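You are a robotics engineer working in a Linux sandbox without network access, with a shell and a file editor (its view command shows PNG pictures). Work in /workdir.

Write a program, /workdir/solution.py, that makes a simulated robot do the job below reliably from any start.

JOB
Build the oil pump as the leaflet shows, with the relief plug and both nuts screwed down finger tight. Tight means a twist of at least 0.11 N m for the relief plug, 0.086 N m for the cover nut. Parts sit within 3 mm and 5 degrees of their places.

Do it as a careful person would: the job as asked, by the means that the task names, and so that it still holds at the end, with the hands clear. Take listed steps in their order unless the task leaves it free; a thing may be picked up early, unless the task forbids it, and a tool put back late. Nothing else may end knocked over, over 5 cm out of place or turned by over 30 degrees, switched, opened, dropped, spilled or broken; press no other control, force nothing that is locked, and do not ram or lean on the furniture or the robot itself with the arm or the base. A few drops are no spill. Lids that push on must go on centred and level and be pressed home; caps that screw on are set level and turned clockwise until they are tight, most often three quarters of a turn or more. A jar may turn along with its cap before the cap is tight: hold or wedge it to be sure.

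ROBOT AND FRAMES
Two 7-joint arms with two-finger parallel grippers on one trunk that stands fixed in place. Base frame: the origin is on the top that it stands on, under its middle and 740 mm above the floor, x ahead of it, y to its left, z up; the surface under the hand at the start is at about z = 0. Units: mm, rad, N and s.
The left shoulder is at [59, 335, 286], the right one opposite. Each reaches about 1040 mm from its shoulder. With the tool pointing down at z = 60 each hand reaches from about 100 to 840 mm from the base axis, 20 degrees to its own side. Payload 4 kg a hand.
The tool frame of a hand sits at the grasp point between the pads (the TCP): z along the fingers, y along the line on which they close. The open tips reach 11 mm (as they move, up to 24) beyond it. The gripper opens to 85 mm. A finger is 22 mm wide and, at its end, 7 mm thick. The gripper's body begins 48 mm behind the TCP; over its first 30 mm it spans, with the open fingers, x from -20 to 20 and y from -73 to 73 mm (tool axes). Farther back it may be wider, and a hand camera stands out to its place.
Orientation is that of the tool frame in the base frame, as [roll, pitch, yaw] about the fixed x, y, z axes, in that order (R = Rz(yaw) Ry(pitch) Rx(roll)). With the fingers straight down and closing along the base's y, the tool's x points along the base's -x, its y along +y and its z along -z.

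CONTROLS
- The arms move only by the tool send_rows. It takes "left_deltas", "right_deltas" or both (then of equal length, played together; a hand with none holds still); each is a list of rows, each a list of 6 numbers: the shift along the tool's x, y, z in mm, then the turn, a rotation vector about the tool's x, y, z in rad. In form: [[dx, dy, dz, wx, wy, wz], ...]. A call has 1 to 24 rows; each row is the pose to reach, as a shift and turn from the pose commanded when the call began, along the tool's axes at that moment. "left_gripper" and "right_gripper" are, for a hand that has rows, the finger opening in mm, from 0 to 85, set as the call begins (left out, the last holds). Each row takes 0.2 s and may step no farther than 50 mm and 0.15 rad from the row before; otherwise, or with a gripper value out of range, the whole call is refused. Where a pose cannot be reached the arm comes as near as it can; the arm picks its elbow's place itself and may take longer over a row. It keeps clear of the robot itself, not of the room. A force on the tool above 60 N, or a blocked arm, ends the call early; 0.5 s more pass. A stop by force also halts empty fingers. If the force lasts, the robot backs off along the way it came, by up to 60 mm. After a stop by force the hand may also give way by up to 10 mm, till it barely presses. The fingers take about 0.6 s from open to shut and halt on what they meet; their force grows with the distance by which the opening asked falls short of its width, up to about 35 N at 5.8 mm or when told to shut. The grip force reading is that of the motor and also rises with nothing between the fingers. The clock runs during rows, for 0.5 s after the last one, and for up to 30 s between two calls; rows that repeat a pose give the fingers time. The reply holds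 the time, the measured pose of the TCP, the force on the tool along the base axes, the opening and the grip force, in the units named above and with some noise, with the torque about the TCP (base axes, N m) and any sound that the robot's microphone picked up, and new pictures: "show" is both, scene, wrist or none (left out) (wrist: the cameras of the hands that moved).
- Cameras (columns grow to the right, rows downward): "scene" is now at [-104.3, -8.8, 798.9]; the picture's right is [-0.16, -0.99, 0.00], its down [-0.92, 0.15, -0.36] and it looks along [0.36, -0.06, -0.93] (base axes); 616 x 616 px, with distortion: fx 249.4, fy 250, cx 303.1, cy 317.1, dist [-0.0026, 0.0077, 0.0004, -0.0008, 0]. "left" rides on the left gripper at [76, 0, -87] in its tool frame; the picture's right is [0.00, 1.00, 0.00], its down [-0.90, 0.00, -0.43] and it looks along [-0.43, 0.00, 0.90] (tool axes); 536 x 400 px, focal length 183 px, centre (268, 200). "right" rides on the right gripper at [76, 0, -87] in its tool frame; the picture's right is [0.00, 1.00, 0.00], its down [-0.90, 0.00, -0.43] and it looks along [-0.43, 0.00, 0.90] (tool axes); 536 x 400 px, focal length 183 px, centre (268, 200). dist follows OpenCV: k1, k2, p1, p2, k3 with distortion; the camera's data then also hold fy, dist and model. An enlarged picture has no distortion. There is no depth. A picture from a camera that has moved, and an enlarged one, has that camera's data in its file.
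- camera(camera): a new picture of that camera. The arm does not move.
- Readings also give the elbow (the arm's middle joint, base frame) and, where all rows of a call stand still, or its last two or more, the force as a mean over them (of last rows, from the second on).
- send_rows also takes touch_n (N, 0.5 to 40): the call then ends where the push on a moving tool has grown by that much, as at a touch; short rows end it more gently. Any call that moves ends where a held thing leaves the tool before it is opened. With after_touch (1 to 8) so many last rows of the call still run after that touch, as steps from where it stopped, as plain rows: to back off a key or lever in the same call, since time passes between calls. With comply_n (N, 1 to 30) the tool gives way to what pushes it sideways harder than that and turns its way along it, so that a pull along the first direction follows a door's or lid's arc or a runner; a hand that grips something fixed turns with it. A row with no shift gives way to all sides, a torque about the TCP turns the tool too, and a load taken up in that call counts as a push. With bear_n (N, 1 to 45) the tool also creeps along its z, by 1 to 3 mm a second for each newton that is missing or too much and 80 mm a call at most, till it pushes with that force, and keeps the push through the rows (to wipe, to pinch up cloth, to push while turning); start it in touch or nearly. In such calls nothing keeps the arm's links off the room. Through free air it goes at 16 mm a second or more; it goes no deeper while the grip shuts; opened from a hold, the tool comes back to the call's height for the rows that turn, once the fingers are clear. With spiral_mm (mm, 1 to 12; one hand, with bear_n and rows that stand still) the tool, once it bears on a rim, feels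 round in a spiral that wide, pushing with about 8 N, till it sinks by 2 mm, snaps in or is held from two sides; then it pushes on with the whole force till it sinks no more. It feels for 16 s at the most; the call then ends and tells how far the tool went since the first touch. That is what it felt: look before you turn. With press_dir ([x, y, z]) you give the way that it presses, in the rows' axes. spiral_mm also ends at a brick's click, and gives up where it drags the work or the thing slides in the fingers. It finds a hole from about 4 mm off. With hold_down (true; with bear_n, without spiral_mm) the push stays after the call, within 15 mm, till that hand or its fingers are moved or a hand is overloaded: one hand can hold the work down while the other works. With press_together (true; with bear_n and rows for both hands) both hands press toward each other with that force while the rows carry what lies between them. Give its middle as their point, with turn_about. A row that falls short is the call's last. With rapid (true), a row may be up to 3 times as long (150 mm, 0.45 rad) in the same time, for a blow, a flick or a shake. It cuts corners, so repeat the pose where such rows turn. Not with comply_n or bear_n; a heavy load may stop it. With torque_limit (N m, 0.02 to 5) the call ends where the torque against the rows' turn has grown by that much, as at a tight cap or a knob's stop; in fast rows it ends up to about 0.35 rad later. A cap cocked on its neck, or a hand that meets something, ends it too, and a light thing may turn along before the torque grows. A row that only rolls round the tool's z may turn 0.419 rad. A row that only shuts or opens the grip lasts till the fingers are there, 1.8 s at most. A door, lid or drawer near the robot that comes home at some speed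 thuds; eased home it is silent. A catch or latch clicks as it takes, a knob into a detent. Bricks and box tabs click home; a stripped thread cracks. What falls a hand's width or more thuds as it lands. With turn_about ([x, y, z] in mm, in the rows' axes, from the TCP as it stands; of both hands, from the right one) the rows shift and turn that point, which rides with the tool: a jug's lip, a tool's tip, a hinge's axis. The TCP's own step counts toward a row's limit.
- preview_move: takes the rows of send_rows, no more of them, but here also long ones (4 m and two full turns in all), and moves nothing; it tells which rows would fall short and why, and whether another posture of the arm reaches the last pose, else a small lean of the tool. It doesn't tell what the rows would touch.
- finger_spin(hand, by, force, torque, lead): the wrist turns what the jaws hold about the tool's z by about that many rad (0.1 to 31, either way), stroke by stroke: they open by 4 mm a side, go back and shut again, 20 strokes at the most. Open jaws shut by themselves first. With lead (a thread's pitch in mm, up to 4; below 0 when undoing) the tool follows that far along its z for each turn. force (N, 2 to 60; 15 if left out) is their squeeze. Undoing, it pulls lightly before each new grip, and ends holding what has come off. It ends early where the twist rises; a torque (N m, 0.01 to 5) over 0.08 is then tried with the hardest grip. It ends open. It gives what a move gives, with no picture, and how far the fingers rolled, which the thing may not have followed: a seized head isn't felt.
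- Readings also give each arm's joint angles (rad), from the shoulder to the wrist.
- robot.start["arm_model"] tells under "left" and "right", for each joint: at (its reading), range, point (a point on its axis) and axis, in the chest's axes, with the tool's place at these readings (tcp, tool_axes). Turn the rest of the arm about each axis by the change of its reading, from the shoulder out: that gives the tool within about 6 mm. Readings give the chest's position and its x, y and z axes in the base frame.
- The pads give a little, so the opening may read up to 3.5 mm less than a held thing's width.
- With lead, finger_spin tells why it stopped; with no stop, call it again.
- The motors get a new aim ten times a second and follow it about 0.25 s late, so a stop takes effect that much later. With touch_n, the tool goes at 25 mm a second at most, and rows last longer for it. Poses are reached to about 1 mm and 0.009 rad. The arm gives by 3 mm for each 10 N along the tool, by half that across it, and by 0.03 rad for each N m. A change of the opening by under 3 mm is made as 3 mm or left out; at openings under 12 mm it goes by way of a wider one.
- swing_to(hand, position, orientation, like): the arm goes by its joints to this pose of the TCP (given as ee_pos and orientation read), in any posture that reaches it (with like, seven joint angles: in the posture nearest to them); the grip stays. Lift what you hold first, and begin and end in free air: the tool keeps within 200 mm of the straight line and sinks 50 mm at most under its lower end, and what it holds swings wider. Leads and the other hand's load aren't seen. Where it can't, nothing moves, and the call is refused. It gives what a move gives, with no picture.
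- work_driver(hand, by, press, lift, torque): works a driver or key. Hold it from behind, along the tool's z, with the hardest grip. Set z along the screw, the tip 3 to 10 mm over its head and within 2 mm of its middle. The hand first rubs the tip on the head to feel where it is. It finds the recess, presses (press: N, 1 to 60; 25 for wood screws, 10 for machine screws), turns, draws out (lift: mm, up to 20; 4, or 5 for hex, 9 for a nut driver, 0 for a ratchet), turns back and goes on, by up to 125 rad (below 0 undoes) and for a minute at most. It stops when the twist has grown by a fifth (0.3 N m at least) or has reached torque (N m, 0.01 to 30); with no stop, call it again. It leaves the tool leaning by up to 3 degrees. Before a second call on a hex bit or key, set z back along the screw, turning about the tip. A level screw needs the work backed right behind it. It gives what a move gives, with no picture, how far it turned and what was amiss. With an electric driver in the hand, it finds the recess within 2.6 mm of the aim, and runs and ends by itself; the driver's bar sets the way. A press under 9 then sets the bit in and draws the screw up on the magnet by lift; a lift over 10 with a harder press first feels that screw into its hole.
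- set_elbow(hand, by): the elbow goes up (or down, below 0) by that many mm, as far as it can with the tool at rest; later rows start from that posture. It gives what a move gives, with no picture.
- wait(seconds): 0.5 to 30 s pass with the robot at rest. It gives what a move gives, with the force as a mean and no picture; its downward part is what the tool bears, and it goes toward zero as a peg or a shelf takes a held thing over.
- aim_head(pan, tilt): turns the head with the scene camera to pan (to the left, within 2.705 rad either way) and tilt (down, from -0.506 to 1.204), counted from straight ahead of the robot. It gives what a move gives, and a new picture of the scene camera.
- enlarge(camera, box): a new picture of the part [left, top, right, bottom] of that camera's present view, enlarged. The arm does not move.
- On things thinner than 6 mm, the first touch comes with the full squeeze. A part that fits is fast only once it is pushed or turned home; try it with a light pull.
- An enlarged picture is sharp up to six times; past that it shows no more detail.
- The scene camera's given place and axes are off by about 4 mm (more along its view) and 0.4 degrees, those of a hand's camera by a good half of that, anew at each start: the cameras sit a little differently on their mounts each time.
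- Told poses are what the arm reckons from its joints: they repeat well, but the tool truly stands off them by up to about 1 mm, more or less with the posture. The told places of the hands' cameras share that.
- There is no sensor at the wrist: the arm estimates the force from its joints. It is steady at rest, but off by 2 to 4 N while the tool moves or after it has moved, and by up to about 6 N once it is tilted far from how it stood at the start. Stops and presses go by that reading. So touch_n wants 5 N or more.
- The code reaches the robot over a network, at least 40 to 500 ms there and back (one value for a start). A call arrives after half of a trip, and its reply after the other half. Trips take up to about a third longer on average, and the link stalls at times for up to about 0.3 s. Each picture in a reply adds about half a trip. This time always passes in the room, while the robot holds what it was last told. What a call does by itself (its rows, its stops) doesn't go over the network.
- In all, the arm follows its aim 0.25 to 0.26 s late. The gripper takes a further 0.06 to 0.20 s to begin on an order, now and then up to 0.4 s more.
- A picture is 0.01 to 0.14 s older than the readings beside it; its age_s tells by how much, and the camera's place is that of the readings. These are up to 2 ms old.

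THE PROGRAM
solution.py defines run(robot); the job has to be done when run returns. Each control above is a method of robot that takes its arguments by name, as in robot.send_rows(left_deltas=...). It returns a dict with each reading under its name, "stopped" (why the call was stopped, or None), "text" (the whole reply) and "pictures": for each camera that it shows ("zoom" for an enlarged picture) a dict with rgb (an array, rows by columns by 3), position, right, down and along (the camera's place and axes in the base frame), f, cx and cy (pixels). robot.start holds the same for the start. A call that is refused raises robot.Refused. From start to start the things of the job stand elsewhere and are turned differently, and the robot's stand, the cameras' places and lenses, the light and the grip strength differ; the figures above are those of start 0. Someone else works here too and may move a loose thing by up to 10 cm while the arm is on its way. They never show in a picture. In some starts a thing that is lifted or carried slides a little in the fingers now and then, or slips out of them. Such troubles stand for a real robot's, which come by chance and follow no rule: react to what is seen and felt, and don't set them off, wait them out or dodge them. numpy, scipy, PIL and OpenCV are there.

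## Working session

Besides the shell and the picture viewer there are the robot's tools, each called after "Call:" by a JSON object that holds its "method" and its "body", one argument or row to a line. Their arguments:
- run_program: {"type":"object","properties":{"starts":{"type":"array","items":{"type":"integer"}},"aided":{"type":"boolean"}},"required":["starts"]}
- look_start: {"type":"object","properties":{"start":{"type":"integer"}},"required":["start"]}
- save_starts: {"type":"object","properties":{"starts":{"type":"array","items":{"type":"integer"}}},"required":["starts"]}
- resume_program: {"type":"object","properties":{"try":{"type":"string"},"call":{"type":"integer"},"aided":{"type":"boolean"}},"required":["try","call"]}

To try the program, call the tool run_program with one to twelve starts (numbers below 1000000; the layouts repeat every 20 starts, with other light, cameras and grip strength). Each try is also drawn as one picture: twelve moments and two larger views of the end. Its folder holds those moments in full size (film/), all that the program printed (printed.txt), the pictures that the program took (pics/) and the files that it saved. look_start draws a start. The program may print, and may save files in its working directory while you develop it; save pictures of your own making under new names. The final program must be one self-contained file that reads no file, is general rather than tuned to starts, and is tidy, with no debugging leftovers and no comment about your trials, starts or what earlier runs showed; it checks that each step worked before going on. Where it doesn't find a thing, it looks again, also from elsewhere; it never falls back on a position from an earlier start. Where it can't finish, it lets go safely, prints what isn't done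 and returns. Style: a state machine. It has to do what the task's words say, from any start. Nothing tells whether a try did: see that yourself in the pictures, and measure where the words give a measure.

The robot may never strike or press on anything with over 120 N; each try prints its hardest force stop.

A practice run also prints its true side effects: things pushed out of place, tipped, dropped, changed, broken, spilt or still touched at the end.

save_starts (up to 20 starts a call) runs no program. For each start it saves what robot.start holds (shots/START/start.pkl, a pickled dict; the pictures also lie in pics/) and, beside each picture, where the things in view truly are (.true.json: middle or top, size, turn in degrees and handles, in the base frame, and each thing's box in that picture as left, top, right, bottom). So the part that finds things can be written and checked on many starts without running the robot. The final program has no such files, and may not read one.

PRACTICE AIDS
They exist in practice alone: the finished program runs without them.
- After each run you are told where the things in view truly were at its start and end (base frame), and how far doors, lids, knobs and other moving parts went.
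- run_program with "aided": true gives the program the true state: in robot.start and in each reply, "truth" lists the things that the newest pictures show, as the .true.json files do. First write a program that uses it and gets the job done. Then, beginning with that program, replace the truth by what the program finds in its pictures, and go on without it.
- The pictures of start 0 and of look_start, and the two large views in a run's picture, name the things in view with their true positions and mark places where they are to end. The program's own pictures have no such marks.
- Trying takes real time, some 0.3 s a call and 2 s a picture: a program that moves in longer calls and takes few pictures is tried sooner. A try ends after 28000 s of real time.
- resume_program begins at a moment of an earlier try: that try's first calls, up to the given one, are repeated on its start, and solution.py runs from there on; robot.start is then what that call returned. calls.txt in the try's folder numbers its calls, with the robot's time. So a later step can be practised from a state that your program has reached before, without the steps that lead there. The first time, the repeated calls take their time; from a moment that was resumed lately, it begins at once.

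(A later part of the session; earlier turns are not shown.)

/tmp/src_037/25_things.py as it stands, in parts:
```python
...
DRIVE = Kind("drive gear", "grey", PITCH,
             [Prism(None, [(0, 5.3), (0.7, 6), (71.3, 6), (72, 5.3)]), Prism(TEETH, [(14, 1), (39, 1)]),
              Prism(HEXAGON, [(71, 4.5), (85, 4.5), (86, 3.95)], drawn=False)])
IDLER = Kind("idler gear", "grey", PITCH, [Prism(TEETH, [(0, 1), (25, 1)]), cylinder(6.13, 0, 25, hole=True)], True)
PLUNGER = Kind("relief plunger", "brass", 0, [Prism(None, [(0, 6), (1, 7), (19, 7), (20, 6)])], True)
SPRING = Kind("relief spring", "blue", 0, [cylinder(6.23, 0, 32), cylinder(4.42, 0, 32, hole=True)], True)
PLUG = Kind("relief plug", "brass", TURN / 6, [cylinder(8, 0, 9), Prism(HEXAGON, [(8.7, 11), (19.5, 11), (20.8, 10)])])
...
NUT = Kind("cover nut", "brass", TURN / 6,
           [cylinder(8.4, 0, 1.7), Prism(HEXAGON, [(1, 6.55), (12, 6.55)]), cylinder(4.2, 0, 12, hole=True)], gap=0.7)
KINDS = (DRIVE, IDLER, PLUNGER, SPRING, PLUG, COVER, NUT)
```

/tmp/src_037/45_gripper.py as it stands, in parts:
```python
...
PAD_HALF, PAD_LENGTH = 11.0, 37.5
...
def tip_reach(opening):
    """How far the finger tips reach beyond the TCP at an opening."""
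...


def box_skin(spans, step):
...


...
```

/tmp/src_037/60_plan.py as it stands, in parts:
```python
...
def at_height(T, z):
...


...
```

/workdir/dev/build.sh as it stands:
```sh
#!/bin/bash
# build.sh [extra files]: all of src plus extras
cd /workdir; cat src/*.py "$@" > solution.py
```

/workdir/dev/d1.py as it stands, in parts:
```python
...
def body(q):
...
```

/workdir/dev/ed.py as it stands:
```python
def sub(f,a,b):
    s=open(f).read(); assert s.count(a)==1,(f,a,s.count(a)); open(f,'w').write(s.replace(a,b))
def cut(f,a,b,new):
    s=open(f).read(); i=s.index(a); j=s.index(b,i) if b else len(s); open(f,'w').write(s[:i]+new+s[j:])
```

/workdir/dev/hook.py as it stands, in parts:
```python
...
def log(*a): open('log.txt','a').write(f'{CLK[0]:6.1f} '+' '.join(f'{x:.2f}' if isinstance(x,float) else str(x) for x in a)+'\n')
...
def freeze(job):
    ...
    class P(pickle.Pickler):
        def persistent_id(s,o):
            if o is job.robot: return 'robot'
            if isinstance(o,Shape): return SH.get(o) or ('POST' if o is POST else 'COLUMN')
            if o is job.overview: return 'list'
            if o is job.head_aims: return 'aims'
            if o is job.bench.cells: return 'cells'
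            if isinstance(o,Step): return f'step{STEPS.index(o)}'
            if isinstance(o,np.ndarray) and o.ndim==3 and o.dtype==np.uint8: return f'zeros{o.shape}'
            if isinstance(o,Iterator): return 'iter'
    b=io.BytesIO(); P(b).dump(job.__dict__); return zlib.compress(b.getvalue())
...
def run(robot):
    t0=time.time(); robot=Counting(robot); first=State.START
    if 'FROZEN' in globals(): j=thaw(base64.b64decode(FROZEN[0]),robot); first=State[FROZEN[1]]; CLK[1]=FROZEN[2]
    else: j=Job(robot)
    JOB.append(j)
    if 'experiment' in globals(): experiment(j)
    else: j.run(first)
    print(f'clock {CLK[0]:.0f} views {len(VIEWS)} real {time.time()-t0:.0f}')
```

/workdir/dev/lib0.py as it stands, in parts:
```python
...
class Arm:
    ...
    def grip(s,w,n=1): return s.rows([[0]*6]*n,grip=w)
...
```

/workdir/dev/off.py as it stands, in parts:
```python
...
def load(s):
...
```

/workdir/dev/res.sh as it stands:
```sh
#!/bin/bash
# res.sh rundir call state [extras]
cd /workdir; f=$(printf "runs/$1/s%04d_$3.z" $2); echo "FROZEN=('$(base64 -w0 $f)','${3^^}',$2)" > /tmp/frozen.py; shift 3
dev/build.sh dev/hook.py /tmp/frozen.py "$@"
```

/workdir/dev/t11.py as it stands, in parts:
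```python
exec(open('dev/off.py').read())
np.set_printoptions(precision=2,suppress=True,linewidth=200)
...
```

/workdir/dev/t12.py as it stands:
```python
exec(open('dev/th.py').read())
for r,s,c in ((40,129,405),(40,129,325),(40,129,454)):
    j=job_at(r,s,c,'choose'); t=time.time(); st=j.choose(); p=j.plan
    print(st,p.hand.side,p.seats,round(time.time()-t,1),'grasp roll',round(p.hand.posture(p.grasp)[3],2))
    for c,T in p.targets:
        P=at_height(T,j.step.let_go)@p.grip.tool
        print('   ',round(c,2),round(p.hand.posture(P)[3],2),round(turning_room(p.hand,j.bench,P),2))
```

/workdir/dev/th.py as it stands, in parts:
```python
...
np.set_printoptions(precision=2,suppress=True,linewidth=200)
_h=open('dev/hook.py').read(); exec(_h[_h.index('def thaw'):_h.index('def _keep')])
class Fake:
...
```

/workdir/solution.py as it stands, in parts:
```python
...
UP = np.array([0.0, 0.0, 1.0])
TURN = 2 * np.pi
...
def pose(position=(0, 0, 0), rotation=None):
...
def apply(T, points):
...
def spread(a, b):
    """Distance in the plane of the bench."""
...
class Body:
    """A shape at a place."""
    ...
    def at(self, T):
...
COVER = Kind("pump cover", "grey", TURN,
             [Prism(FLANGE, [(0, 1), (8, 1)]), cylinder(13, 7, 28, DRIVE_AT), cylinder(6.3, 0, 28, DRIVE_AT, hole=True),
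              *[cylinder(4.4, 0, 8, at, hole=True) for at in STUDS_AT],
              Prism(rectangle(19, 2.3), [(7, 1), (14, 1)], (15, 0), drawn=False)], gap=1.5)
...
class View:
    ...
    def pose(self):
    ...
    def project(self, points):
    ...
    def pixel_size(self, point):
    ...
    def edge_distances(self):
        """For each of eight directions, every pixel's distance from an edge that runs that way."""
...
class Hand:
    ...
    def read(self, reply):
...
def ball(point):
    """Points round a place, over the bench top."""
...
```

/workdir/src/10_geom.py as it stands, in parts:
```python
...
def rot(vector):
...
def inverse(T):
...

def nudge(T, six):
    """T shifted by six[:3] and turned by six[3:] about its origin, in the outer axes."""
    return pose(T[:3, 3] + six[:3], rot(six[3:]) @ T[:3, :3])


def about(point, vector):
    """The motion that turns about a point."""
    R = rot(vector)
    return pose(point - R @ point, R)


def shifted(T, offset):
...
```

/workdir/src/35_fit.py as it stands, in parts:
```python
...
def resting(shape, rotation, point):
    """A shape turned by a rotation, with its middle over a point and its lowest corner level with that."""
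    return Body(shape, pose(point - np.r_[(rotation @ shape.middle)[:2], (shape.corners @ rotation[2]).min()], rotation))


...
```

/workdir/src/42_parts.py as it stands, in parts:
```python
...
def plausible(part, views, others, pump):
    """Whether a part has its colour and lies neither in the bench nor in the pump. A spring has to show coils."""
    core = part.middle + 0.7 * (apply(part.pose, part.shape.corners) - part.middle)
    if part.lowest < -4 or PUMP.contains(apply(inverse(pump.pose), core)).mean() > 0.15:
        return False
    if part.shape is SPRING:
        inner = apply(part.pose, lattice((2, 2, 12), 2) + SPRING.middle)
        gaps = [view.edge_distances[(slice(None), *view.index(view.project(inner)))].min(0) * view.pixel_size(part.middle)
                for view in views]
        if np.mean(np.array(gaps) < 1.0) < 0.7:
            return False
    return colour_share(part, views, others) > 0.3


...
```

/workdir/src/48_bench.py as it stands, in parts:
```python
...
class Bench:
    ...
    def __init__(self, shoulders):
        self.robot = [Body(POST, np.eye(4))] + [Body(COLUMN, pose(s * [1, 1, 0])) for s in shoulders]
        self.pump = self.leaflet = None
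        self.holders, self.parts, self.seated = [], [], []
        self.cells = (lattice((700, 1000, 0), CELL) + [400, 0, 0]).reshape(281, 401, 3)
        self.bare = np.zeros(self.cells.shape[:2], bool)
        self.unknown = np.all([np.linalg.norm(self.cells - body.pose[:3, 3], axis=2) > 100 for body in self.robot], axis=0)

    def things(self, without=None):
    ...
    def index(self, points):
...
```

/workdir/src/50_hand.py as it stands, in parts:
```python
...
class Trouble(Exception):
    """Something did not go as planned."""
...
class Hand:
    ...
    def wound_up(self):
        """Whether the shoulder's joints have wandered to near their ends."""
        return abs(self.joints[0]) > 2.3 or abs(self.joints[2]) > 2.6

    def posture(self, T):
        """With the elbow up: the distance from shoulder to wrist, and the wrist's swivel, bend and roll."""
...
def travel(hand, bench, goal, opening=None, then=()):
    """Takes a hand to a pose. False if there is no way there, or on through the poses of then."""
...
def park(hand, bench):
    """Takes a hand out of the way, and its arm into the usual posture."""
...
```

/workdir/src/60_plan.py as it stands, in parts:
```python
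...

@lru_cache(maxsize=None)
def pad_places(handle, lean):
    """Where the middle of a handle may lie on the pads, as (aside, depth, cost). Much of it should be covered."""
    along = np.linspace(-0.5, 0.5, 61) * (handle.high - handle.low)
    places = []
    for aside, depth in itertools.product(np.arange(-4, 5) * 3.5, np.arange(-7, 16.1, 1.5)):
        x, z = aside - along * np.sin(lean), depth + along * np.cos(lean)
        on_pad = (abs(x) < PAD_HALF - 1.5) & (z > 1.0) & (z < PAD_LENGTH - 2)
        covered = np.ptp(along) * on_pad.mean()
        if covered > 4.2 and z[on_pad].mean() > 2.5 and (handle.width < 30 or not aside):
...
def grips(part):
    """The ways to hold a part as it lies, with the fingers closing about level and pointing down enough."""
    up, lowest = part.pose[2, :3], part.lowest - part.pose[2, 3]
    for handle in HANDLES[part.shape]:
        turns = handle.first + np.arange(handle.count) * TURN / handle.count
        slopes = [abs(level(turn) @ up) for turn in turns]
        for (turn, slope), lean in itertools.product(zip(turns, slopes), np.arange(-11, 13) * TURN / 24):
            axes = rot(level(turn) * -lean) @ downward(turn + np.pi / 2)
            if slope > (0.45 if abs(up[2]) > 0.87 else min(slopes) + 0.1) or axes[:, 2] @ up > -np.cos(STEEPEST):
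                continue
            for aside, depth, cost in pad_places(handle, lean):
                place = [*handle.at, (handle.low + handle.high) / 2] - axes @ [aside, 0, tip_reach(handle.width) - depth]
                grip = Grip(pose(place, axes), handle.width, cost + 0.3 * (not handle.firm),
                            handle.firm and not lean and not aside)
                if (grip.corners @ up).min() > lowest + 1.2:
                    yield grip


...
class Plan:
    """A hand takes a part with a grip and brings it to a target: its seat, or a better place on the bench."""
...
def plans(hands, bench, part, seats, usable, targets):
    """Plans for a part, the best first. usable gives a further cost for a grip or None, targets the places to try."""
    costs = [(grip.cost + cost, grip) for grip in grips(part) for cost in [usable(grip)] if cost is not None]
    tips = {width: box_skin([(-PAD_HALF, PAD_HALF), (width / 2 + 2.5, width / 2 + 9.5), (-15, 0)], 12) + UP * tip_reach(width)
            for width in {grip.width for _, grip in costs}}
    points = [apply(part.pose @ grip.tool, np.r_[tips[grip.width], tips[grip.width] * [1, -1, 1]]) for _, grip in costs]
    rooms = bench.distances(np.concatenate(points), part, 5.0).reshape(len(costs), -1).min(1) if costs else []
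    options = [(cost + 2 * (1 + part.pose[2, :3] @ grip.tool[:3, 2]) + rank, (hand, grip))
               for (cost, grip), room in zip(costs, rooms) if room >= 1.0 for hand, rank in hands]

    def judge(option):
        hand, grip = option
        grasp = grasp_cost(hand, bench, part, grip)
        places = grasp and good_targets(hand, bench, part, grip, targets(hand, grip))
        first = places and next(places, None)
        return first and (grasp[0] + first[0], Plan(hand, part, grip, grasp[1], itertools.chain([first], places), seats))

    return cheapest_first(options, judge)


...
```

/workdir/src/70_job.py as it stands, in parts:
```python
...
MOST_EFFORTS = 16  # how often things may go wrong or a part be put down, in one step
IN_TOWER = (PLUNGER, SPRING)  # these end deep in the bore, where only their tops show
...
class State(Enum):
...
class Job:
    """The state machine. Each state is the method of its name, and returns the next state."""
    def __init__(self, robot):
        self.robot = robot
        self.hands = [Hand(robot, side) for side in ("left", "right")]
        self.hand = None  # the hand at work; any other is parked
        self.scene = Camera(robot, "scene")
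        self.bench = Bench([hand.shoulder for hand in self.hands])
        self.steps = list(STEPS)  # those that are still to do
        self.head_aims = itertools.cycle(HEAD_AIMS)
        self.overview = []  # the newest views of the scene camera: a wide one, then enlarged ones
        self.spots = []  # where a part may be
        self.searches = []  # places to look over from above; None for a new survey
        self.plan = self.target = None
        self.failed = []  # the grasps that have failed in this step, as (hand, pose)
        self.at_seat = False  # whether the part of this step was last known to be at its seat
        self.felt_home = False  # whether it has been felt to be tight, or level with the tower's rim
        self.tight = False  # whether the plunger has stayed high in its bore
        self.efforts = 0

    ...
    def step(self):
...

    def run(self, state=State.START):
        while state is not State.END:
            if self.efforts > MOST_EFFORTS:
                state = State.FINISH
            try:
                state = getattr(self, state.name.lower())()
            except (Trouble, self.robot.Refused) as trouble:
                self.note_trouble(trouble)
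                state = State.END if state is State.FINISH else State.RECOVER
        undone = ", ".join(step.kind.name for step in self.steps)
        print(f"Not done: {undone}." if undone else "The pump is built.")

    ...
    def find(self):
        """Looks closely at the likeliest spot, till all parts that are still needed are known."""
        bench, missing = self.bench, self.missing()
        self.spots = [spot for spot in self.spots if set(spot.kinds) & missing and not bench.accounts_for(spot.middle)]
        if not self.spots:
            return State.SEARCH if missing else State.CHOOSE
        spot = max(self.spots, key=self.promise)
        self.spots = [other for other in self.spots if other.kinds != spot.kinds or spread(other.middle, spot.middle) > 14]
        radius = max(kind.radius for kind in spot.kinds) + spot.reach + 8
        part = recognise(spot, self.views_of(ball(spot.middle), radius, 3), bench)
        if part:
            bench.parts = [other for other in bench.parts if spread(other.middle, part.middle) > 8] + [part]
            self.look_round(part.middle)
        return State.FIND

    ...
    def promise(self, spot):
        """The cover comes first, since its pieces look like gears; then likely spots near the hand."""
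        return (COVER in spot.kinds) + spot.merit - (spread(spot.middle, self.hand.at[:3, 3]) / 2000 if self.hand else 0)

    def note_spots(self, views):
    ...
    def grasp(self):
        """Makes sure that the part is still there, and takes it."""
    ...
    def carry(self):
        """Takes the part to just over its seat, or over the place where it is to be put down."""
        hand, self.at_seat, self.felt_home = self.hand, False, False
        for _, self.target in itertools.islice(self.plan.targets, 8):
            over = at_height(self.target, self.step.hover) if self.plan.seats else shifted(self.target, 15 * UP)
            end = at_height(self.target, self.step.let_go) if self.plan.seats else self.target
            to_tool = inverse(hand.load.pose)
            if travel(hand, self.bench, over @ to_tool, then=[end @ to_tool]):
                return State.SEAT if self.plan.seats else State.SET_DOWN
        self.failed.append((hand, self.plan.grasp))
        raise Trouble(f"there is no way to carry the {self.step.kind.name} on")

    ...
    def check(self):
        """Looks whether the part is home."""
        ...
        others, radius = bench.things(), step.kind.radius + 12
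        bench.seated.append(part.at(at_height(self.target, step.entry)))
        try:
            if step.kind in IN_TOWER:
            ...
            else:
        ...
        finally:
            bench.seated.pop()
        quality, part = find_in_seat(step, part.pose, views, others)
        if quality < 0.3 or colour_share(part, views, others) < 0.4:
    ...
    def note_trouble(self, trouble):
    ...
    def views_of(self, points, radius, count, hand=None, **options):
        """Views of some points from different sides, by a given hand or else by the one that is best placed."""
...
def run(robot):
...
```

```bash
cd /workdir && python - <<'E'
exec(open('dev/ed.py').read())
sub('src/35_fit.py','''    return Body(shape, pose(point - np.r_[(rotation @ shape.middle)[:2], (shape.corners @ rotation[2]).min()], rotation))
''','''    foot = np.r_[(rotation @ shape.middle)[:2], (shape.corners @ rotation[2]).min()]
    return Body(shape, pose(point - foot, rotation))
''')
sub('src/42_parts.py','''        gaps = [view.edge_distances[(slice(None), *view.index(view.project(inner)))].min(0) * view.pixel_size(part.middle)
                for view in views]
''','''        gaps = [view.edge_distances.min(0)[view.index(view.project(inner))] * view.pixel_size(part.middle)
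                for view in views]
''')
sub('src/48_bench.py','''        self.unknown = np.all([np.linalg.norm(self.cells - body.pose[:3, 3], axis=2) > 100 for body in self.robot], axis=0)
''','''        from_robot = [np.linalg.norm(self.cells - body.pose[:3, 3], axis=2) for body in self.robot]
        self.unknown = np.min(from_robot, axis=0) > 100
''')
sub('src/60_plan.py','''                place = [*handle.at, (handle.low + handle.high) / 2] - axes @ [aside, 0, tip_reach(handle.width) - depth]
''','''                place = middle - axes @ [aside, 0, tip_reach(handle.width) - depth]
''')
sub('src/60_plan.py','''        turns = handle.first + np.arange(handle.count) * TURN / handle.count
''','''        middle = np.r_[handle.at, (handle.low + handle.high) / 2]
        turns = handle.first + np.arange(handle.count) * TURN / handle.count
''')
sub('src/60_plan.py','''    tips = {width: box_skin([(-PAD_HALF, PAD_HALF), (width / 2 + 2.5, width / 2 + 9.5), (-15, 0)], 12) + UP * tip_reach(width)
            for width in {grip.width for _, grip in costs}}
    points = [apply(part.pose @ grip.tool, np.r_[tips[grip.width], tips[grip.width] * [1, -1, 1]]) for _, grip in costs]
''','''    points = [apply(part.pose @ grip.tool, finger_tips(grip.width)) for _, grip in costs]
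''')
sub('src/45_gripper.py','''@lru_cache(maxsize=None)
def gripper_skin(''','''@lru_cache(maxsize=None)
def finger_tips(width):
    """A few points on the finger tips, when they are opened just enough to pass over a thing of some width."""
    tip = box_skin([(-PAD_HALF, PAD_HALF), (width / 2 + 2.5, width / 2 + 9.5), (-15, 0)], 12) + UP * tip_reach(width)
    return np.r_[tip, tip * [1, -1, 1]]


@lru_cache(maxsize=None)
def gripper_skin(''')
sub('src/60_plan.py','''        return first and (grasp[0] + first[0], Plan(hand, part, grip, grasp[1], itertools.chain([first], places), seats))
''','''        if not first:
            return None
        return grasp[0] + first[0], Plan(hand, part, grip, grasp[1], itertools.chain([first], places), seats)
''')
sub('src/70_job.py','''        self.spots = [other for other in self.spots if other.kinds != spot.kinds or spread(other.middle, spot.middle) > 14]
''','''        self.spots = [other for other in self.spots
                      if other.kinds != spot.kinds or spread(other.middle, spot.middle) > 14]
''')
sub('src/70_job.py','''        return (COVER in spot.kinds) + spot.merit - (spread(spot.middle, self.hand.at[:3, 3]) / 2000 if self.hand else 0)
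''','''        way = spread(spot.middle, self.hand.at[:3, 3]) if self.hand else 0.0
        return (COVER in spot.kinds) + spot.merit - way / 2000
''')
cut('src/70_job.py','''        bench.seated.append(part.at(at_height(self.target, step.entry)))
''','''        quality, part = find_in_seat''','''        standing = part.at(at_height(self.target, step.entry))  # the hand keeps clear of this, in case it isn't home
        bench.seated.append(standing)
        try:
            if step.kind in IN_TOWER:
                views = self.views_of(upper, radius, 1, self.hand, without=standing, slant=0.0)
                views += self.views_of(ball(standing.pose[:3, 3]), radius, 1, self.hand, without=standing)
            else:
                views = self.views_of(upper, radius, 2, self.hand, without=standing)
        finally:
            bench.seated.remove(standing)
''')
cut('src/70_job.py','''    def run(self, state=State.START):
''','''        undone = ''','''    def run(self):
        while self.state is not State.END:
            if self.efforts > MOST_EFFORTS:
                self.state = State.FINISH
            try:
                self.state = getattr(self, self.state.name.lower())()
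            except (Trouble, self.robot.Refused) as trouble:
                self.note_trouble(trouble)
                self.state = State.END if self.state is State.FINISH else State.RECOVER
''')
sub('src/70_job.py','''        self.robot = robot
        self.hands =''','''        self.robot = robot
        self.state = State.START
        self.hands =''')
sub('dev/hook.py','else: j.run(first)','else: j.state=first; j.run()')
sub('dev/hook.py',"            if isinstance(o,Iterator): return 'iter'","            if isinstance(o,(Iterator,State)): return 'iter'")
E
dev/build.sh; awk 'length>120{print FILENAME": "FNR": "length}' src/*.py
python - <<'E'
import ast,re,collections
src=open('/workdir/solution.py').read(); t=ast.parse(src)
words=collections.Counter(re.findall(r'[A-Za-z_]\w*',src))
names=set()
for n in ast.walk(t):
    if isinstance(n,(ast.FunctionDef,ast.ClassDef)): names.add(n.name)
    if isinstance(n,ast.Name) and isinstance(n.ctx,ast.Store): names.add(n.id)
    if isinstance(n,ast.Attribute) and isinstance(n.ctx,ast.Store): names.add(n.attr)
    if isinstance(n,ast.alias): names.add(n.asname or n.name)
print('once:',[n for n in names if words[n]<2])
loads={n.id for n in ast.walk(t) if isinstance(n,ast.Name) and isinstance(n.ctx,ast.Load)}|{n.attr for n in ast.walk(t) if isinstance(n,ast.Attribute) and isinstance(n.ctx,ast.Load)}
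print('never loaded:',sorted(n for n in names if n not in loads))
for f in ast.walk(t):
    if isinstance(f,ast.FunctionDef):
        l={n.id for n in ast.walk(f) if isinstance(n,ast.Name) and isinstance(n.ctx,ast.Load)}
        s={n.id for n in ast.walk(f) if isinstance(n,ast.Name) and isinstance(n.ctx,ast.Store)}|{a.arg for a in f.args.args}
        u=s-l-{'_','self'}
        if u: print(f.name,u)
E
python dev/t12.py | head -4; wc solution.py
```

```text
once: ['unscrew', 'set_down', 'nudge', 'KINDS', 'choose', 'recover', 'check', 'drag', 'finish', 'push_home']
never loaded: ['KINDS', '_', 'carry', 'check', 'choose', 'drag', 'find', 'finish', 'nudge', 'push_home', 'recover', 'screw', 'seat', 'set_down', 'survey', 'unscrew']
State.GRASP right True 1.0 grasp roll 0.01
    1.07 -0.34 2.58
    1.38 -0.08 2.84
State.GRASP right True 4.5 grasp roll 1.93
  2199  13238 106530 solution.py
```

```bash
cd /workdir && python - <<'E'
exec(open('dev/ed.py').read())
cut('src/10_geom.py','def nudge(','def about(','')
sub('src/25_things.py','KINDS = (DRIVE, IDLER, PLUNGER, SPRING, PLUG, COVER, NUT)\n','')
open('dev/off.py','a').write('''KINDS = (DRIVE, IDLER, PLUNGER, SPRING, PLUG, COVER, NUT)
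def nudge(T, six): return pose(T[:3, 3] + six[:3], rot(six[3:]) @ T[:3, :3])
''')
E
tail -5 src/25_things.py | cat -A | cut -c1-60; for s in 120 121 124 126 128 137 139; do echo $s $(cat runs/040_start$s/printed.txt | tr '\n' ' ' | cut -c1-200); done; ls runs/040_start124/*_check.z
cat > /tmp/exp.py <<'E'
_f=find_in_seat; FAKED=set()
def find_in_seat(step,home,views,others):
    q,b=_f(step,home,views,others)
    if step.lead and step not in FAKED and len(FAKED)<2:
        FAKED.add(step); log('FAKE not home')
        object.__setattr__(step,'home',step.home-3); RESET.append(step)
    return q,b
RESET=[]
_c=Job.check
def _chk(self):
    try: return _c(self)
    finally:
        while RESET: s=RESET.pop(); object.__setattr__(s,'home',s.home+3)
Job.check=_chk
E
grep -n "CHECK" runs/040_start124/log.txt
```

```text
              Prism(rectangle(19, 2.3), [(7, 1), (14, 1)], (
NUT = Kind("cover nut", "brass", TURN / 6,$
           [cylinder(8.4, 0, 1.7), Prism(HEXAGON, [(1, 6.55)
$
$
120 The pump is built. clock 1081 views 75 real 1113
121 The pump is built. clock 1091 views 82 real 1145
124 The pump is built. clock 1172 views 89 real 1212
126 The pump is built. clock 1243 views 89 real 1290
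128 Trouble: the right hand was stopped on its way: stopped in row 4 (right hand): the held thing left the tool; the commanded pose is now the measured one Trouble: the left hand was stopped on its way: s
137 Trouble: the idler gear is not where it was Trouble: the relief plunger is not home Trouble: the relief spring is not home The pump is built. clock 1298 views 93 real 1345
139 Trouble: the cover nut is not where it was The pump is built. clock 1238 views 85 real 1275
runs/040_start124/s0139_check.z
runs/040_start124/s0160_check.z
runs/040_start124/s0189_check.z
runs/040_start124/s0209_check.z
runs/040_start124/s0238_check.z
runs/040_start124/s0261_check.z
runs/040_start124/s0315_check.z
runs/040_start124/s0368_check.z
35: 273.0 CHECK drive gear right
52: 313.7 CHECK idler gear right
78: 364.9 CHECK relief plunger right
95: 397.4 CHECK relief spring right
122: 556.7 CHECK relief plug right
140: 601.8 CHECK pump cover left
182: 882.1 CHECK cover nut left
224:1144.0 CHECK cover nut left
```

```bash
cd /workdir && dev/res.sh 040_start124 238 check /tmp/exp.py && tail -3 solution.py
```

```text
    finally:
        while RESET: s=RESET.pop(); object.__setattr__(s,'home',s.home+3)
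Job.check=_chk
```

Call:
{"method": "resume_program", "body": {
  "try": "040_start124",
  "call": 238
}}

```text
start 124: the program ran to its end; ended at 1193 s after 165 calls; force stops 0; side effects: none; picture: runs/043_start124/film.png
truly, at the start (base frame, mm): drive gear middle [448.0, -99.0, 43.0], turned 0.0 degrees; idler gear middle [275.0, 331.0, 19.0], turned 156.0 degrees; relief plunger middle [184.0, 101.0, 10.0], turned 138.0 degrees; relief spring middle [345.0, -283.0, 16.0], turned -109.0 degrees; pump cover middle [523.0, 270.0, 14.0], turned -96.0 degrees; relief plug middle [396.0, -89.0, 11.0], turned -35.0 degrees; cover nut middle [289.0, -216.0, 16.0], turned -145.0 degrees; cover nut middle [321.0, 100.0, 18.0], turned -167.0 degrees; leaflet middle [599.0, -117.0, 133.0], turned -90.0 degrees; pump gear holder middle [304.0, 252.0, 13.0], turned -120.0 degrees; relief valve holder middle [241.0, -192.0, 11.0], turned -90.0 degrees; oil filter middle [680.0, 430.0, 55.0], turned -90.0 degrees; engine oil bottle middle [670.0, 550.0, 112.0], turned -82.0 degrees
truly, at the end (base frame, mm): drive gear middle [300.0, 47.0, 61.0], turned 29.0 degrees; idler gear middle [300.0, 13.0, 45.0], turned 133.0 degrees; pump cover middle [300.0, 30.0, 71.0], turned -90.0 degrees; relief plug middle [366.0, 30.0, 82.0], turned 0.0 degrees; cover nut middle [324.0, -22.0, 79.0], turned 9.0 degrees; cover nut middle [321.0, 100.0, 18.0], turned -167.0 degrees
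Trouble: the cover nut is not home
Trouble: there is no way to carry the cover nut on
Trouble: there is no way to carry the cover nut on
Trouble: there is no way to carry the cover nut on
Trouble: there is no way to carry the cover nut on
Trouble: there is no way to carry the cover nut on
Trouble: there is no way to carry the cover nut on
Trouble: there is no way to carry the cover nut on
Trouble: there is no way to carry the cover nut on
Trouble: there is no way to carry the cover nut on
Trouble: there is no way to carry the cover nut on
Trouble: there is no way to carry the cover nut on
Trouble: there is no way to carry the cover nut on
Trouble: there is no way to carry the cover nut on
Trouble: there is no way to carry the cover nut on
Trouble: there is no way to carry the cover nut on
Not done: cover nut, cover nut.
clock 1193 views 16 real 756
```

```bash
cd /workdir && cut -c1-250 runs/043_start124/log.txt | head -120
```

```text
   0.0 CHECK relief plug right
 565.5   in seat 0 0.91 [-0.44  0.1  -0.59] turn [ 0.16 -0.02 59.91] colour 1.00
 565.5 FAKE not home
 565.5 CHOOSE pump cover right
 565.5   plan left seat cover [522.56 270.43  14.  ] t0 lean 0.00 w 26 40.00 tips 10.00
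 565.5 GRASP pump cover right
 575.9    swing right [-0.03 -0.15  0.79  1.56  0.11  1.68  1.72] -> [-0.87 -0.08  0.08  1.54  0.01  1.68  1.86] 3.20
 580.9   hover 2 0.88 [ 0.58 -0.91 -0.26] [ 0.02 -0.06 -0.12]
 584.5    send 8 touch_n at [524.9 286.1  32.9] err [ 0.27 -0.16  0.88] [-0.07  0.05 -0.22] w 39.90 F [ 0.8 -0.6  2.4] 
 585.8    send 1  at [524.9 286.2  32.9] err [ 0.19 -0.1   0.88] [-0.07  0.05 -0.22] w 25.50 F [ 0.6 -0.6  3.2] 
 585.8 CARRY pump cover left
 591.0    send 20  foot [ -0.12  -0.07 111.29] err [-0.21  0.05 -0.24] [-0.09  0.23  0.08] w 25.50 F [ 0.7  0.7 -1.3] 
 591.0 SEAT pump cover left
 591.0   in hand 3 0.83 0.78 shift [-0.07 -0.12  0.38] turn [ 0.11 -0.51  0.18]
 591.0   pump 0.75 [-0.85  0.84  0.  ] [0.06]
 593.6    send 3  foot [ -0.78  -0.9  106.32] err [0.07 0.18 0.23] [ 0.2   0.06 -0.2 ] w 25.50 F [-0.1  0.  -0.8] 
 598.7    send 22 bear_n,press_dir foot [-0.11 -0.38 56.91] err [-0.02 -0.7  49.63] [ 0.2  0.  -0.2] w 25.50 F [0.5 1.3 1.1] 
 599.7    send 1  foot [-0.35 -0.24 59.34] err [-0.32  0.06  0.6 ] [ 0.11  0.06 -0.  ] w 25.50 F [ 1.2  1.1 -1. ] 
 601.4    send 1  foot [-0.18 -0.42 59.13] err [ 0.17 -0.1   0.2 ] [-0.3   0.11 -0.  ] w 33.90 F [1.4 0.6 1.3] 
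 602.9 CHECK pump cover left
 614.3   in seat 4 0.81 [-0.4  -0.31  0.3 ] turn [ 0.01 -0.14  0.23] colour 1.00
 614.3 CHOOSE cover nut left
 614.3   plan left STAGE nut [ 288.53 -215.95   16.  ] t0 lean 0.00 w 16.80 30.80 tips 4.00
 614.3 GRASP cover nut left
 629.8   hover 6 0.82 [-0.15 -0.26 -0.16] [ 0.36  0.17 -1.32]
 633.4    send 8 touch_n at [ 288.2 -216.1   38.1] err [-0.28  0.23  0.18] [ 0.11 -0.02 -0.12] w 30.80 F [1.6 0.2 0.8] 
 634.7    send 1  at [ 288.2 -216.1   38.2] err [-0.28  0.23  0.08] [ 0.11 -0.02 -0.23] w 14.70 F [1.6 0.1 0.9] 
 634.7 CARRY cover nut left
 637.6    send 9  foot [229.08  80.33  15.45] err [-0.52 -0.2  -0.44] [ 0.09 -0.   -0.1 ] w 14.70 F [0.9 0.7 1.7] 
 637.6 SET_DOWN cover nut left
 637.6   in hand 7 0.85 0.83 shift [ 0.05 -0.13  0.06] turn [ 0.   -0.15  0.1 ]
 640.1    send 5 touch_n foot [229.42  80.47   0.29] err [-0.12 -0.33  0.02] [ 0.09 -0.15  0.  ] w 14.70 F [1.9 0.9 0.5] 
 641.2    send 1  foot [229.42  80.47   0.39] err [-0.11 -0.33 -0.08] [ 0.09 -0.15  0.  ] w 24.80 F [1.9 0.9 0.5] 
 663.1   spot 8 nut [ 380. -200.    6.] 2.00 -> nut [ 380.28 -199.41    6.  ] t0 0.82
 663.1 CHOOSE cover nut left
 663.1   plan left seat nut [ 380.28 -199.41    6.  ] t0 lean 0.00 w 13.10 27.10 tips 3.35
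 663.1 GRASP cover nut left
 676.3   hover 11 0.81 [ 0.2  -0.14 -0.09] [-0.23  0.11 -0.55]
 679.9    send 8 touch_n at [ 380.9 -199.5   27.5] err [0.16 0.34 0.25] [-0.01  0.42 -0.28] w 27.30 F [0.9 0.1 0.1] 
 681.0    send 1  at [ 381.  -199.5   27.6] err [0.21 0.42 0.15] [-0.02  0.31  0.24] w 12.90 F [1.1 0.4 0.2] 
 681.0 CARRY cover nut left
 685.1    send 15  foot [51.58 23.85 80.72] err [ 0.09 -0.32 -0.71] [ 0.03  0.4  -0.12] w 12.90 F [ 1.1 -1.7  1.3] 
 685.1 SEAT cover nut left
 685.1   in hand 12 0.79 0.75 shift [-0.22  0.1  -0.04] turn [-0.01 -0.57  0.04]
 685.1   pump 0.73 [ 0.04 -0.01 -0.  ] [-0.08]
 687.5    send 3  foot [51.87 23.92 75.56] err [-0.05 -0.07 -0.05] [ 0.2   0.24 -0.16] w 12.90 F [ 0.9 -0.9  1.3] 
 689.2    send 5 bear_n,press_dir foot [51.97 24.12 72.76] err [-0.07  0.15  2.75] [ 0.2   0.24 -0.16] w 12.90 F [-0.3  1.4 10.4] 
 690.2    send 1  foot [51.97 24.12 72.76] err [-0.04  0.01  3.  ] [0. 0. 0.] w 12.90 F [ 0.8 -0.1  4.5] 
 696.1    send 14 bear_n,press_dir foot [52.01 23.89 71.67] err [1.15 0.02 1.09] [ 0.56 -0.24 -0.12] w 12.90 F [ 0.5  2.3 11.5] 
 697.1    send 1  foot [52.05 23.85 71.67] err [0.05 0.   3.  ] [ 0.    0.11 -0.  ] w 12.90 F [1.4 0.5 4.9] 
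 698.6    send 4  foot [52.05 23.85 71.77] err [0.05 0.01 3.9 ] [0. 0. 0.] w 12.90 F [ 2.6 -2.7 -3.7] 
 699.6    send 1  foot [52.05 23.85 71.67] err [-0.05 -0.01 -3.9 ] [0. 0. 0.] w 12.90 F [ 1.6 -1.7  2.9] 
 699.6 SCREW cover nut left
 731.2    spin (6.283185307179586, 1.25, 0.15) foot [51.73 24.09 71.08] tilt 1.32 w 19.90 6.28 4 None [ 0.5   0.69 -0.68  1.8   0.59  0.87  0.98] [296. 210. 613.]
 763.1    spin (6.283185307179586, 1.25, 0.15) foot [51.82 23.81 69.38] tilt 1.22 w 19.90 6.28 4 None [ 0.52  0.68 -0.64  1.81  0.56  0.85  1.02] [291. 205. 615.]
 794.9    spin (6.283185307179586, 1.25, 0.15) foot [51.05 24.85 68.18] tilt 1.55 w 19.90 6.28 4 None [ 0.54  0.68 -0.62  1.8   0.54  0.84  1.04] [288. 202. 616.]
 796.3    send 3  foot [52.1  23.43 67.97] err [ 0.36  0.03 -0.06] [-0.4   0.   -0.17] w 19.90 F [1.5 0.4 0.5] 
 827.9    spin (6.283185307179586, 1.25, 0.15) foot [51.38 24.74 66.58] tilt 1.32 w 19.90 6.28 4 None [ 0.54  0.67 -0.61  1.81  0.54  0.83  1.04] [286. 202. 617.]
 859.6    spin (6.283185307179586, 1.25, 0.15) foot [51.93 24.02 65.88] tilt 1.22 w 19.90 6.28 4 None [ 0.55  0.68 -0.6   1.81  0.53  0.83  1.05] [286. 201. 616.]
 884.7    spin (6.283185307179586, 1.25, 0.15) foot [51.37 24.33 64.68] tilt 1.38 w 19.90 2.50 4 the twist at the wrist rose to the torque asked for [ 0.58  0.66 -0.54  1.81  0.48  0.81  0.88] [278. 194. 619.]
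 885.7    send 1  foot [51.37 24.33 64.68] err [0. 0. 0.] [0. 0. 0.] w 19.90 F [0.9 1.9 0.4] 
 887.0 CHECK cover nut left
 895.7   in seat 13 0.84 [-0.13  0.14 -0.1 ] turn [ 0.16 -0.02 -9.16] colour 1.00
 895.7 FAKE not home
 895.7 CHOOSE cover nut left
 895.7   plan left seat nut [324.09 -22.26  70.89] t0 lean 0.16 w 13.10 27.10 tips 3.35
 895.7 GRASP cover nut left
 908.0   hover 15 0.82 [-0.09 -0.32  0.04] [ 0.02 -0.   -0.71]
 911.5    send 8 touch_n at [324.2 -22.6  93.1] err [ 0.2  -0.09 -0.33] [-0.09 -0.01 -0.09] w 26.90 F [-1.2 -1.5  1.9] 
 912.9    send 1  at [324.3 -22.4  93.3] err [ 0.27 -0.31 -0.52] [-0.09  0.11 -0.14] w 12.90 F [-1.  -1.   2.5] 
 914.4    send 4  foot [51.95 24.21 65.14] err [ 0.27 -0.29  3.48] [-0.09  0.11 -0.14] w 12.90 F [ 0.  -3.2 -9.3] 
 915.4    send 1  foot [51.95 24.21 65.14] err [ 0.01 -0.01 -4.  ] [0. 0. 0.] w 12.90 F [-1.9 -0.8  1.9] 
 915.4 UNSCREW cover nut left
 988.9    spin (-24.0, -1.25) foot [52.45 24.69 68.64] tilt 0.74 w 19.90 -15.53 6 None [ 1.48  0.7   0.86  1.86 -0.69  0.9  -3.06] [ 92.  57. 604.]
1055.8    spin (-24.0, -1.25) foot [52.31 24.64 71.44] tilt 0.89 w 19.90 -12.57 5 None [ 1.49  0.69  0.87  1.87 -0.68  0.89 -3.07] [ 89.  59. 607.]
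1120.6    spin (-24.0, -1.25) foot [52.45 24.27 79.15] tilt 1.21 w 12.90 -12.57 5 it has come off its thread and is still held [ 1.58  0.73  1.01  1.86 -0.75  0.96 -3.  ] [ 67.  45. 595.]
1120.6 CARRY cover nut left
1120.6   PREVIEW [324.15 -22.33  93.17] left hand would fall short: row 6, 7, 8, 9, 10, 11, 12, 13, 14, 15, 16, 17, 18, 19, 20, 21, 22, 23, 24 (row 6: joint 6, 7 at its end (1 is at the shoulder); short by 1.0 mm and 0.262 rad; another posture of the
1120.6   PREVIEW [324.15 -22.33  93.17] left hand would fall short: row 7, 8, 9, 10, 11, 12, 13, 14, 15, 16, 17, 18, 19, 20, 21, 22, 23, 24 (row 7: joint 6, 7 at its end (1 is at the shoulder); short by 3.0 mm and 0.279 rad; another posture of the ar
1120.6   PREVIEW [324.15 -22.33  93.17] left hand would fall short: row 7, 8, 9, 10, 11, 12, 13, 14, 15, 16, 17, 18, 19, 20, 21 (row 7: joint 6, 7 at its end (1 is at the shoulder); short by 3.0 mm and 0.175 rad; another posture of the arm reaches th
1120.6   PREVIEW [324.13 -22.28  93.17] left hand would fall short: row 5, 6, 7, 8, 9, 10, 11, 12, 13, 14, 15, 16, 17, 18, 19, 20, 21 (row 5: joint 6, 7 at its end (1 is at the shoulder); short by 1.0 mm and 0.122 rad; another posture of the arm reac
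1120.6   PREVIEW [324.13 -22.28  93.17] left hand would fall short: row 6, 7, 8, 9, 10, 11, 12, 13, 14, 15, 16, 17, 18, 19, 20 (row 6: joint 6, 7 at its end (1 is at the shoulder); short by 2.0 mm and 0.14 rad; another posture of the arm reaches the 
1120.6   PREVIEW [324.13 -22.28  93.17] left hand would fall short: row 7, 8, 9, 10, 11, 12, 13, 14, 15, 16, 17, 18, 19, 20 (row 7: joint 6, 7 at its end (1 is at the shoulder); short by 5.0 mm and 0.297 rad; another posture of the arm reaches the la
1120.6   PREVIEW [324.1  -22.23  93.17] left hand would fall short: row 5, 6, 7, 8, 9, 10, 11, 12, 13, 14, 15, 16, 17, 18, 19, 20 (row 5: joint 6, 7 at its end (1 is at the shoulder); short by 1.0 mm and 0.122 rad; another posture of the arm reaches 
1120.6   PREVIEW [324.1  -22.23  93.17] left hand would fall short: row 6, 7, 8, 9, 10, 11, 12, 13, 14, 15, 16, 17, 18, 19 (row 6: joint 6, 7 at its end (1 is at the shoulder); short by 2.0 mm and 0.14 rad; another posture of the arm reaches the last
1120.6   PREVIEW [324.1  -22.23  93.17] left hand would fall short: row 7, 8, 9, 10, 11, 12, 13, 14, 15, 16, 17, 18, 19 (row 7: joint 6, 7 at its end (1 is at the shoulder); short by 5.0 mm and 0.297 rad; another posture of the arm reaches the last p
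1120.6   PREVIEW [324.05 -22.2   93.17] left hand would fall short: row 5, 6, 7, 8, 9, 10, 11, 12, 13, 14, 15, 16, 17, 18, 19 (row 5: joint 6, 7 at its end (1 is at the shoulder); short by 1.0 mm and 0.122 rad; another posture of the arm reaches the 
1120.6   PREVIEW [324.05 -22.2   93.17] left hand would fall short: row 6, 7, 8, 9, 10, 11, 12, 13, 14, 15, 16, 17, 18 (row 6: joint 6, 7 at its end (1 is at the shoulder); short by 2.0 mm and 0.279 rad; another posture of the arm reaches the last po
1120.6   PREVIEW [324.05 -22.2   93.17] left hand would fall short: row 6, 7, 8, 9, 10, 11, 12, 13, 14, 15, 16, 17, 18 (row 6: joint 6, 7 at its end (1 is at the shoulder); short by 3.0 mm and 0.157 rad; another posture of the arm reaches the last po
1120.6   PREVIEW [324.01 -22.18  93.17] left hand would fall short: row 5, 6, 7, 8, 9, 10, 11, 12, 13, 14, 15, 16, 17, 18 (row 5: joint 6, 7 at its end (1 is at the shoulder); short by 1.0 mm and 0.262 rad; another posture of the arm reaches the last
1120.6   PREVIEW [324.01 -22.18  93.17] left hand would fall short: row 6, 7, 8, 9, 10, 11, 12, 13, 14, 15, 16, 17, 18 (row 6: joint 6, 7 at its end (1 is at the shoulder); short by 2.0 mm and 0.279 rad; another posture of the arm reaches the last po
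1120.6   PREVIEW [324.01 -22.18  93.17] left hand would fall short: row 6, 7, 8, 9, 10, 11, 12, 13, 14, 15, 16, 17, 18 (row 6: joint 6, 7 at its end (1 is at the shoulder); short by 2.0 mm and 0.157 rad; another posture of the arm reaches the last po
1120.6   PREVIEW [323.95 -22.17  93.17] left hand would fall short: row 5, 6, 7, 8, 9, 10, 11, 12, 13, 14, 15, 16, 17 (row 5: joint 6, 7 at its end (1 is at the shoulder); short by 1.0 mm and 0.262 rad; another posture of the arm reaches the last pos
1120.6   PREVIEW [323.95 -22.17  93.17] left hand would fall short: row 5, 6, 7, 8, 9, 10, 11, 12, 13, 14, 15, 16, 17 (row 5: joint 6, 7 at its end (1 is at the shoulder); short by 2.0 mm and 0.14 rad; another posture of the arm reaches the last pose
1120.6   PREVIEW [323.95 -22.17  93.17] left hand would fall short: row 6, 7, 8, 9, 10, 11, 12, 13, 14, 15, 16, 17 (row 6: joint 6, 7 at its end (1 is at the shoulder); short by 4.0 mm and 0.297 rad; another posture of the arm reaches the last pose)
1120.6   PREVIEW [323.9  -22.18  93.17] left hand would fall short: row 5, 6, 7, 8, 9, 10, 11, 12, 13, 14, 15, 16 (row 5: joint 6, 7 at its end (1 is at the shoulder); short by 1.0 mm and 0.262 rad; another posture of the arm reaches the last pose)
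1120.6   PREVIEW [323.9  -22.18  93.17] left hand would fall short: row 5, 6, 7, 8, 9, 10, 11, 12, 13, 14, 15, 16 (row 5: joint 6, 7 at its end (1 is at the shoulder); short by 2.0 mm and 0.14 rad; another posture of the arm reaches the last pose)
1120.6   PREVIEW [323.9  -22.18  93.17] left hand would fall short: row 6, 7, 8, 9, 10, 11, 12, 13, 14, 15, 16, 17 (row 6: joint 6, 7 at its end (1 is at the shoulder); short by 4.0 mm and 0.297 rad; another posture of the arm reaches the last pose)
1120.6 TROUBLE carry Trouble('there is no way to carry the cover nut on')
1120.6 RECOVER cover nut left
1120.6 CARRY cover nut left
1120.6   PREVIEW [324.18 -22.69  93.1 ] left hand would fall short: row 6, 7, 8, 9, 10, 11, 12, 13, 14, 15, 16, 17, 18, 19, 20, 21, 22, 23, 24 (row 6: joint 6, 7 at its end (1 is at the shoulder); short by 1.0 mm and 0.122 rad; another posture of the
1120.6   PREVIEW [324.18 -22.69  93.1 ] left hand would fall short: row 7, 8, 9, 10, 11, 12, 13, 14, 15, 16, 17, 18, 19, 20, 21, 22, 23, 24 (row 7: joint 6, 7 at its end (1 is at the shoulder); short by 2.0 mm and 0.14 rad; another posture of the arm
1120.6   PREVIEW [324.18 -22.69  93.1 ] left hand would fall short: row 6, 7, 8, 9, 10, 11, 12, 13, 14, 15, 16, 17, 18, 19, 20, 21, 22, 23, 24 (row 6: joint 6, 7 at its end (1 is at the shoulder); short by 1.0 mm and 0.087 rad; another posture of the
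1120.6 TROUBLE carry Trouble('there is no way to carry the cover nut on')
1120.6 RECOVER cover nut left
1120.6 CARRY cover nut left
1120.6   PREVIEW [324.18 -22.69  93.1 ] left hand would fall short: row 6, 7, 8, 9, 10, 11, 12, 13, 14, 15, 16, 17, 18, 19, 20, 21, 22, 23, 24 (row 6: joint 6, 7 at its end (1 is at the shoulder); short by 1.0 mm and 0.122 rad; another posture of the
1120.6   PREVIEW [324.18 -22.69  93.1 ] left hand would fall short: row 7, 8, 9, 10, 11, 12, 13, 14, 15, 16, 17, 18, 19, 20, 21, 22, 23, 24 (row 7: joint 6, 7 at its end (1 is at the shoulder); short by 2.0 mm and 0.14 rad; another posture of the arm
1120.6   PREVIEW [324.18 -22.69  93.1 ] left hand would fall short: row 6, 7, 8, 9, 10, 11, 12, 13, 14, 15, 16, 17, 18, 19, 20, 21, 22, 23, 24 (row 6: joint 6, 7 at its end (1 is at the shoulder); short by 1.0 mm and 0.087 rad; another posture of the
1120.6 TROUBLE carry Trouble('there is no way to carry the cover nut on')
1120.6 RECOVER cover nut left
1120.6 CARRY cover nut left
1120.6   PREVIEW [324.18 -22.69  93.1 ] left hand would fall short: row 6, 7, 8, 9, 10, 11, 12, 13, 14, 15, 16, 17, 18, 19, 20, 21, 22, 23, 24 (row 6: joint 6, 7 at its end (1 is at the shoulder); short by 1.0 mm and 0.122 rad; another posture of the
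1120.6   PREVIEW [324.18 -22.69  93.1 ] left hand would fall short: row 7, 8, 9, 10, 11, 12, 13, 14, 15, 16, 17, 18, 19, 20, 21, 22, 23, 24 (row 7: joint 6, 7 at its end (1 is at the shoulder); short by 2.0 mm and 0.14 rad; another posture of the arm
1120.6   PREVIEW [324.18 -22.69  93.1 ] left hand would fall short: row 6, 7, 8, 9, 10, 11, 12, 13, 14, 15, 16, 17, 18, 19, 20, 21, 22, 23, 24 (row 6: joint 6, 7 at its end (1 is at the shoulder); short by 1.0 mm and 0.087 rad; another posture of the
1120.6 TROUBLE carry Trouble('there is no way to carry the cover nut on')
1120.6 RECOVER cover nut left
1120.6 CARRY cover nut left
1120.6   PREVIEW [324.18 -22.69  93.1 ] left hand would fall short: row 6, 7, 8, 9, 10, 11, 12, 13, 14, 15, 16, 17, 18, 19, 20, 21, 22, 23, 24 (row 6: joint 6, 7 at its end (1 is at the shoulder); short by 1.0 mm and 0.122 rad; another posture of the
```

```bash
cd /workdir && python - <<'E'
exec(open('dev/ed.py').read())
cut('src/70_job.py','''        for _, self.target in itertools.islice(self.plan.targets, 8):
''','''        self.failed.append((hand, self.plan.grasp))
        raise Trouble(f"there is no way to carry''','''        targets, to_tool = list(itertools.islice(self.plan.targets, 8)), inverse(hand.load.pose)
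        for by_way_of_parking in (False, True):
            if by_way_of_parking:
                park(hand, self.bench)
            for _, self.target in targets:
                over = at_height(self.target, self.step.hover) if self.plan.seats else shifted(self.target, 15 * UP)
                end = at_height(self.target, self.step.let_go) if self.plan.seats else self.target
                if travel(hand, self.bench, over @ to_tool, then=[end @ to_tool]):
                    return State.SEAT if self.plan.seats else State.SET_DOWN
''')
sub('src/50_hand.py','''        """Whether the shoulder's joints have wandered to near their ends."""
        return abs(self.joints[0]) > 2.3 or abs(self.joints[2]) > 2.6
''','''        """Whether the shoulder's joints have wandered to near their ends, or the wrist is rolled the other way."""
        return abs(self.joints[0]) > 2.3 or abs(self.joints[2]) > 2.6 or abs(self.joints[6] - self.posture(self.at)[3]) > 2
''')
E
awk 'length>120{print FILENAME": "FNR": "length}' src/*.py; sed -i 's/step.home-3/step.home-4/; s/s.home+3/s.home+4/' /tmp/exp.py; grep -n "def carry" -A18 src/70_job.py
```

```text
src/50_hand.py: 73: 123
262:    def carry(self):
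263-        """Takes the part to just over its seat, or over the place where it is to be put down."""
264-        hand, self.at_seat, self.felt_home = self.hand, False, False
265-        targets, to_tool = list(itertools.islice(self.plan.targets, 8)), inverse(hand.load.pose)
266-        for by_way_of_parking in (False, True):
267-            if by_way_of_parking:
268-                park(hand, self.bench)
269-            for _, self.target in targets:
270-                over = at_height(self.target, self.step.hover) if self.plan.seats else shifted(self.target, 15 * UP)
271-                end = at_height(self.target, self.step.let_go) if self.plan.seats else self.target
272-                if travel(hand, self.bench, over @ to_tool, then=[end @ to_tool]):
273-                    return State.SEAT if self.plan.seats else State.SET_DOWN
274-        self.failed.append((hand, self.plan.grasp))
275-        raise Trouble(f"there is no way to carry the {self.step.kind.name} on")
276-
277-    def set_down(self):
278-        """Puts the part down on the bench, to be taken anew."""
279-        hand, part = self.hand, self.plan.part.at(self.target)
280-        self.look_at_load(hand.held.middle)
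```

```bash
cd /workdir && python - <<'E'
exec(open('dev/ed.py').read())
sub('src/50_hand.py','''        return abs(self.joints[0]) > 2.3 or abs(self.joints[2]) > 2.6 or abs(self.joints[6] - self.posture(self.at)[3]) > 2
''','''        roll = self.posture(self.at)[3]
        return abs(self.joints[0]) > 2.3 or abs(self.joints[2]) > 2.6 or abs(self.joints[6] - roll) > 2
''')
E
dev/res.sh 040_start124 238 check /tmp/exp.py && tail -2 solution.py
```

```text
        while RESET: s=RESET.pop(); object.__setattr__(s,'home',s.home+4)
Job.check=_chk
```

Call:
{"method": "resume_program", "body": {
  "try": "040_start124",
  "call": 238
}}

```text
start 124: the program ran to its end; ended at 2007 s after 264 calls; force stops 0; side effects: none; picture: runs/044_start124/film.png
truly, at the start (base frame, mm): drive gear middle [448.0, -99.0, 43.0], turned 0.0 degrees; idler gear middle [275.0, 331.0, 19.0], turned 156.0 degrees; relief plunger middle [184.0, 101.0, 10.0], turned 138.0 degrees; relief spring middle [345.0, -283.0, 16.0], turned -109.0 degrees; pump cover middle [523.0, 270.0, 14.0], turned -96.0 degrees; relief plug middle [396.0, -89.0, 11.0], turned -35.0 degrees; cover nut middle [289.0, -216.0, 16.0], turned -145.0 degrees; cover nut middle [321.0, 100.0, 18.0], turned -167.0 degrees; leaflet middle [599.0, -117.0, 133.0], turned -90.0 degrees; pump gear holder middle [304.0, 252.0, 13.0], turned -120.0 degrees; relief valve holder middle [241.0, -192.0, 11.0], turned -90.0 degrees; oil filter middle [680.0, 430.0, 55.0], turned -90.0 degrees; engine oil bottle middle [670.0, 550.0, 112.0], turned -82.0 degrees
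truly, at the end (base frame, mm): drive gear middle [300.0, 47.0, 61.0], turned 29.0 degrees; pump cover middle [300.0, 31.0, 71.0], turned -90.0 degrees; relief plug middle [366.0, 30.0, 82.0], turned -180.0 degrees; cover nut middle [276.0, 82.0, 71.0], turned 169.0 degrees
Trouble: the relief plug is not home
Trouble: the cover nut is not home
The pump is built.
clock 2007 views 32 real 1515
```

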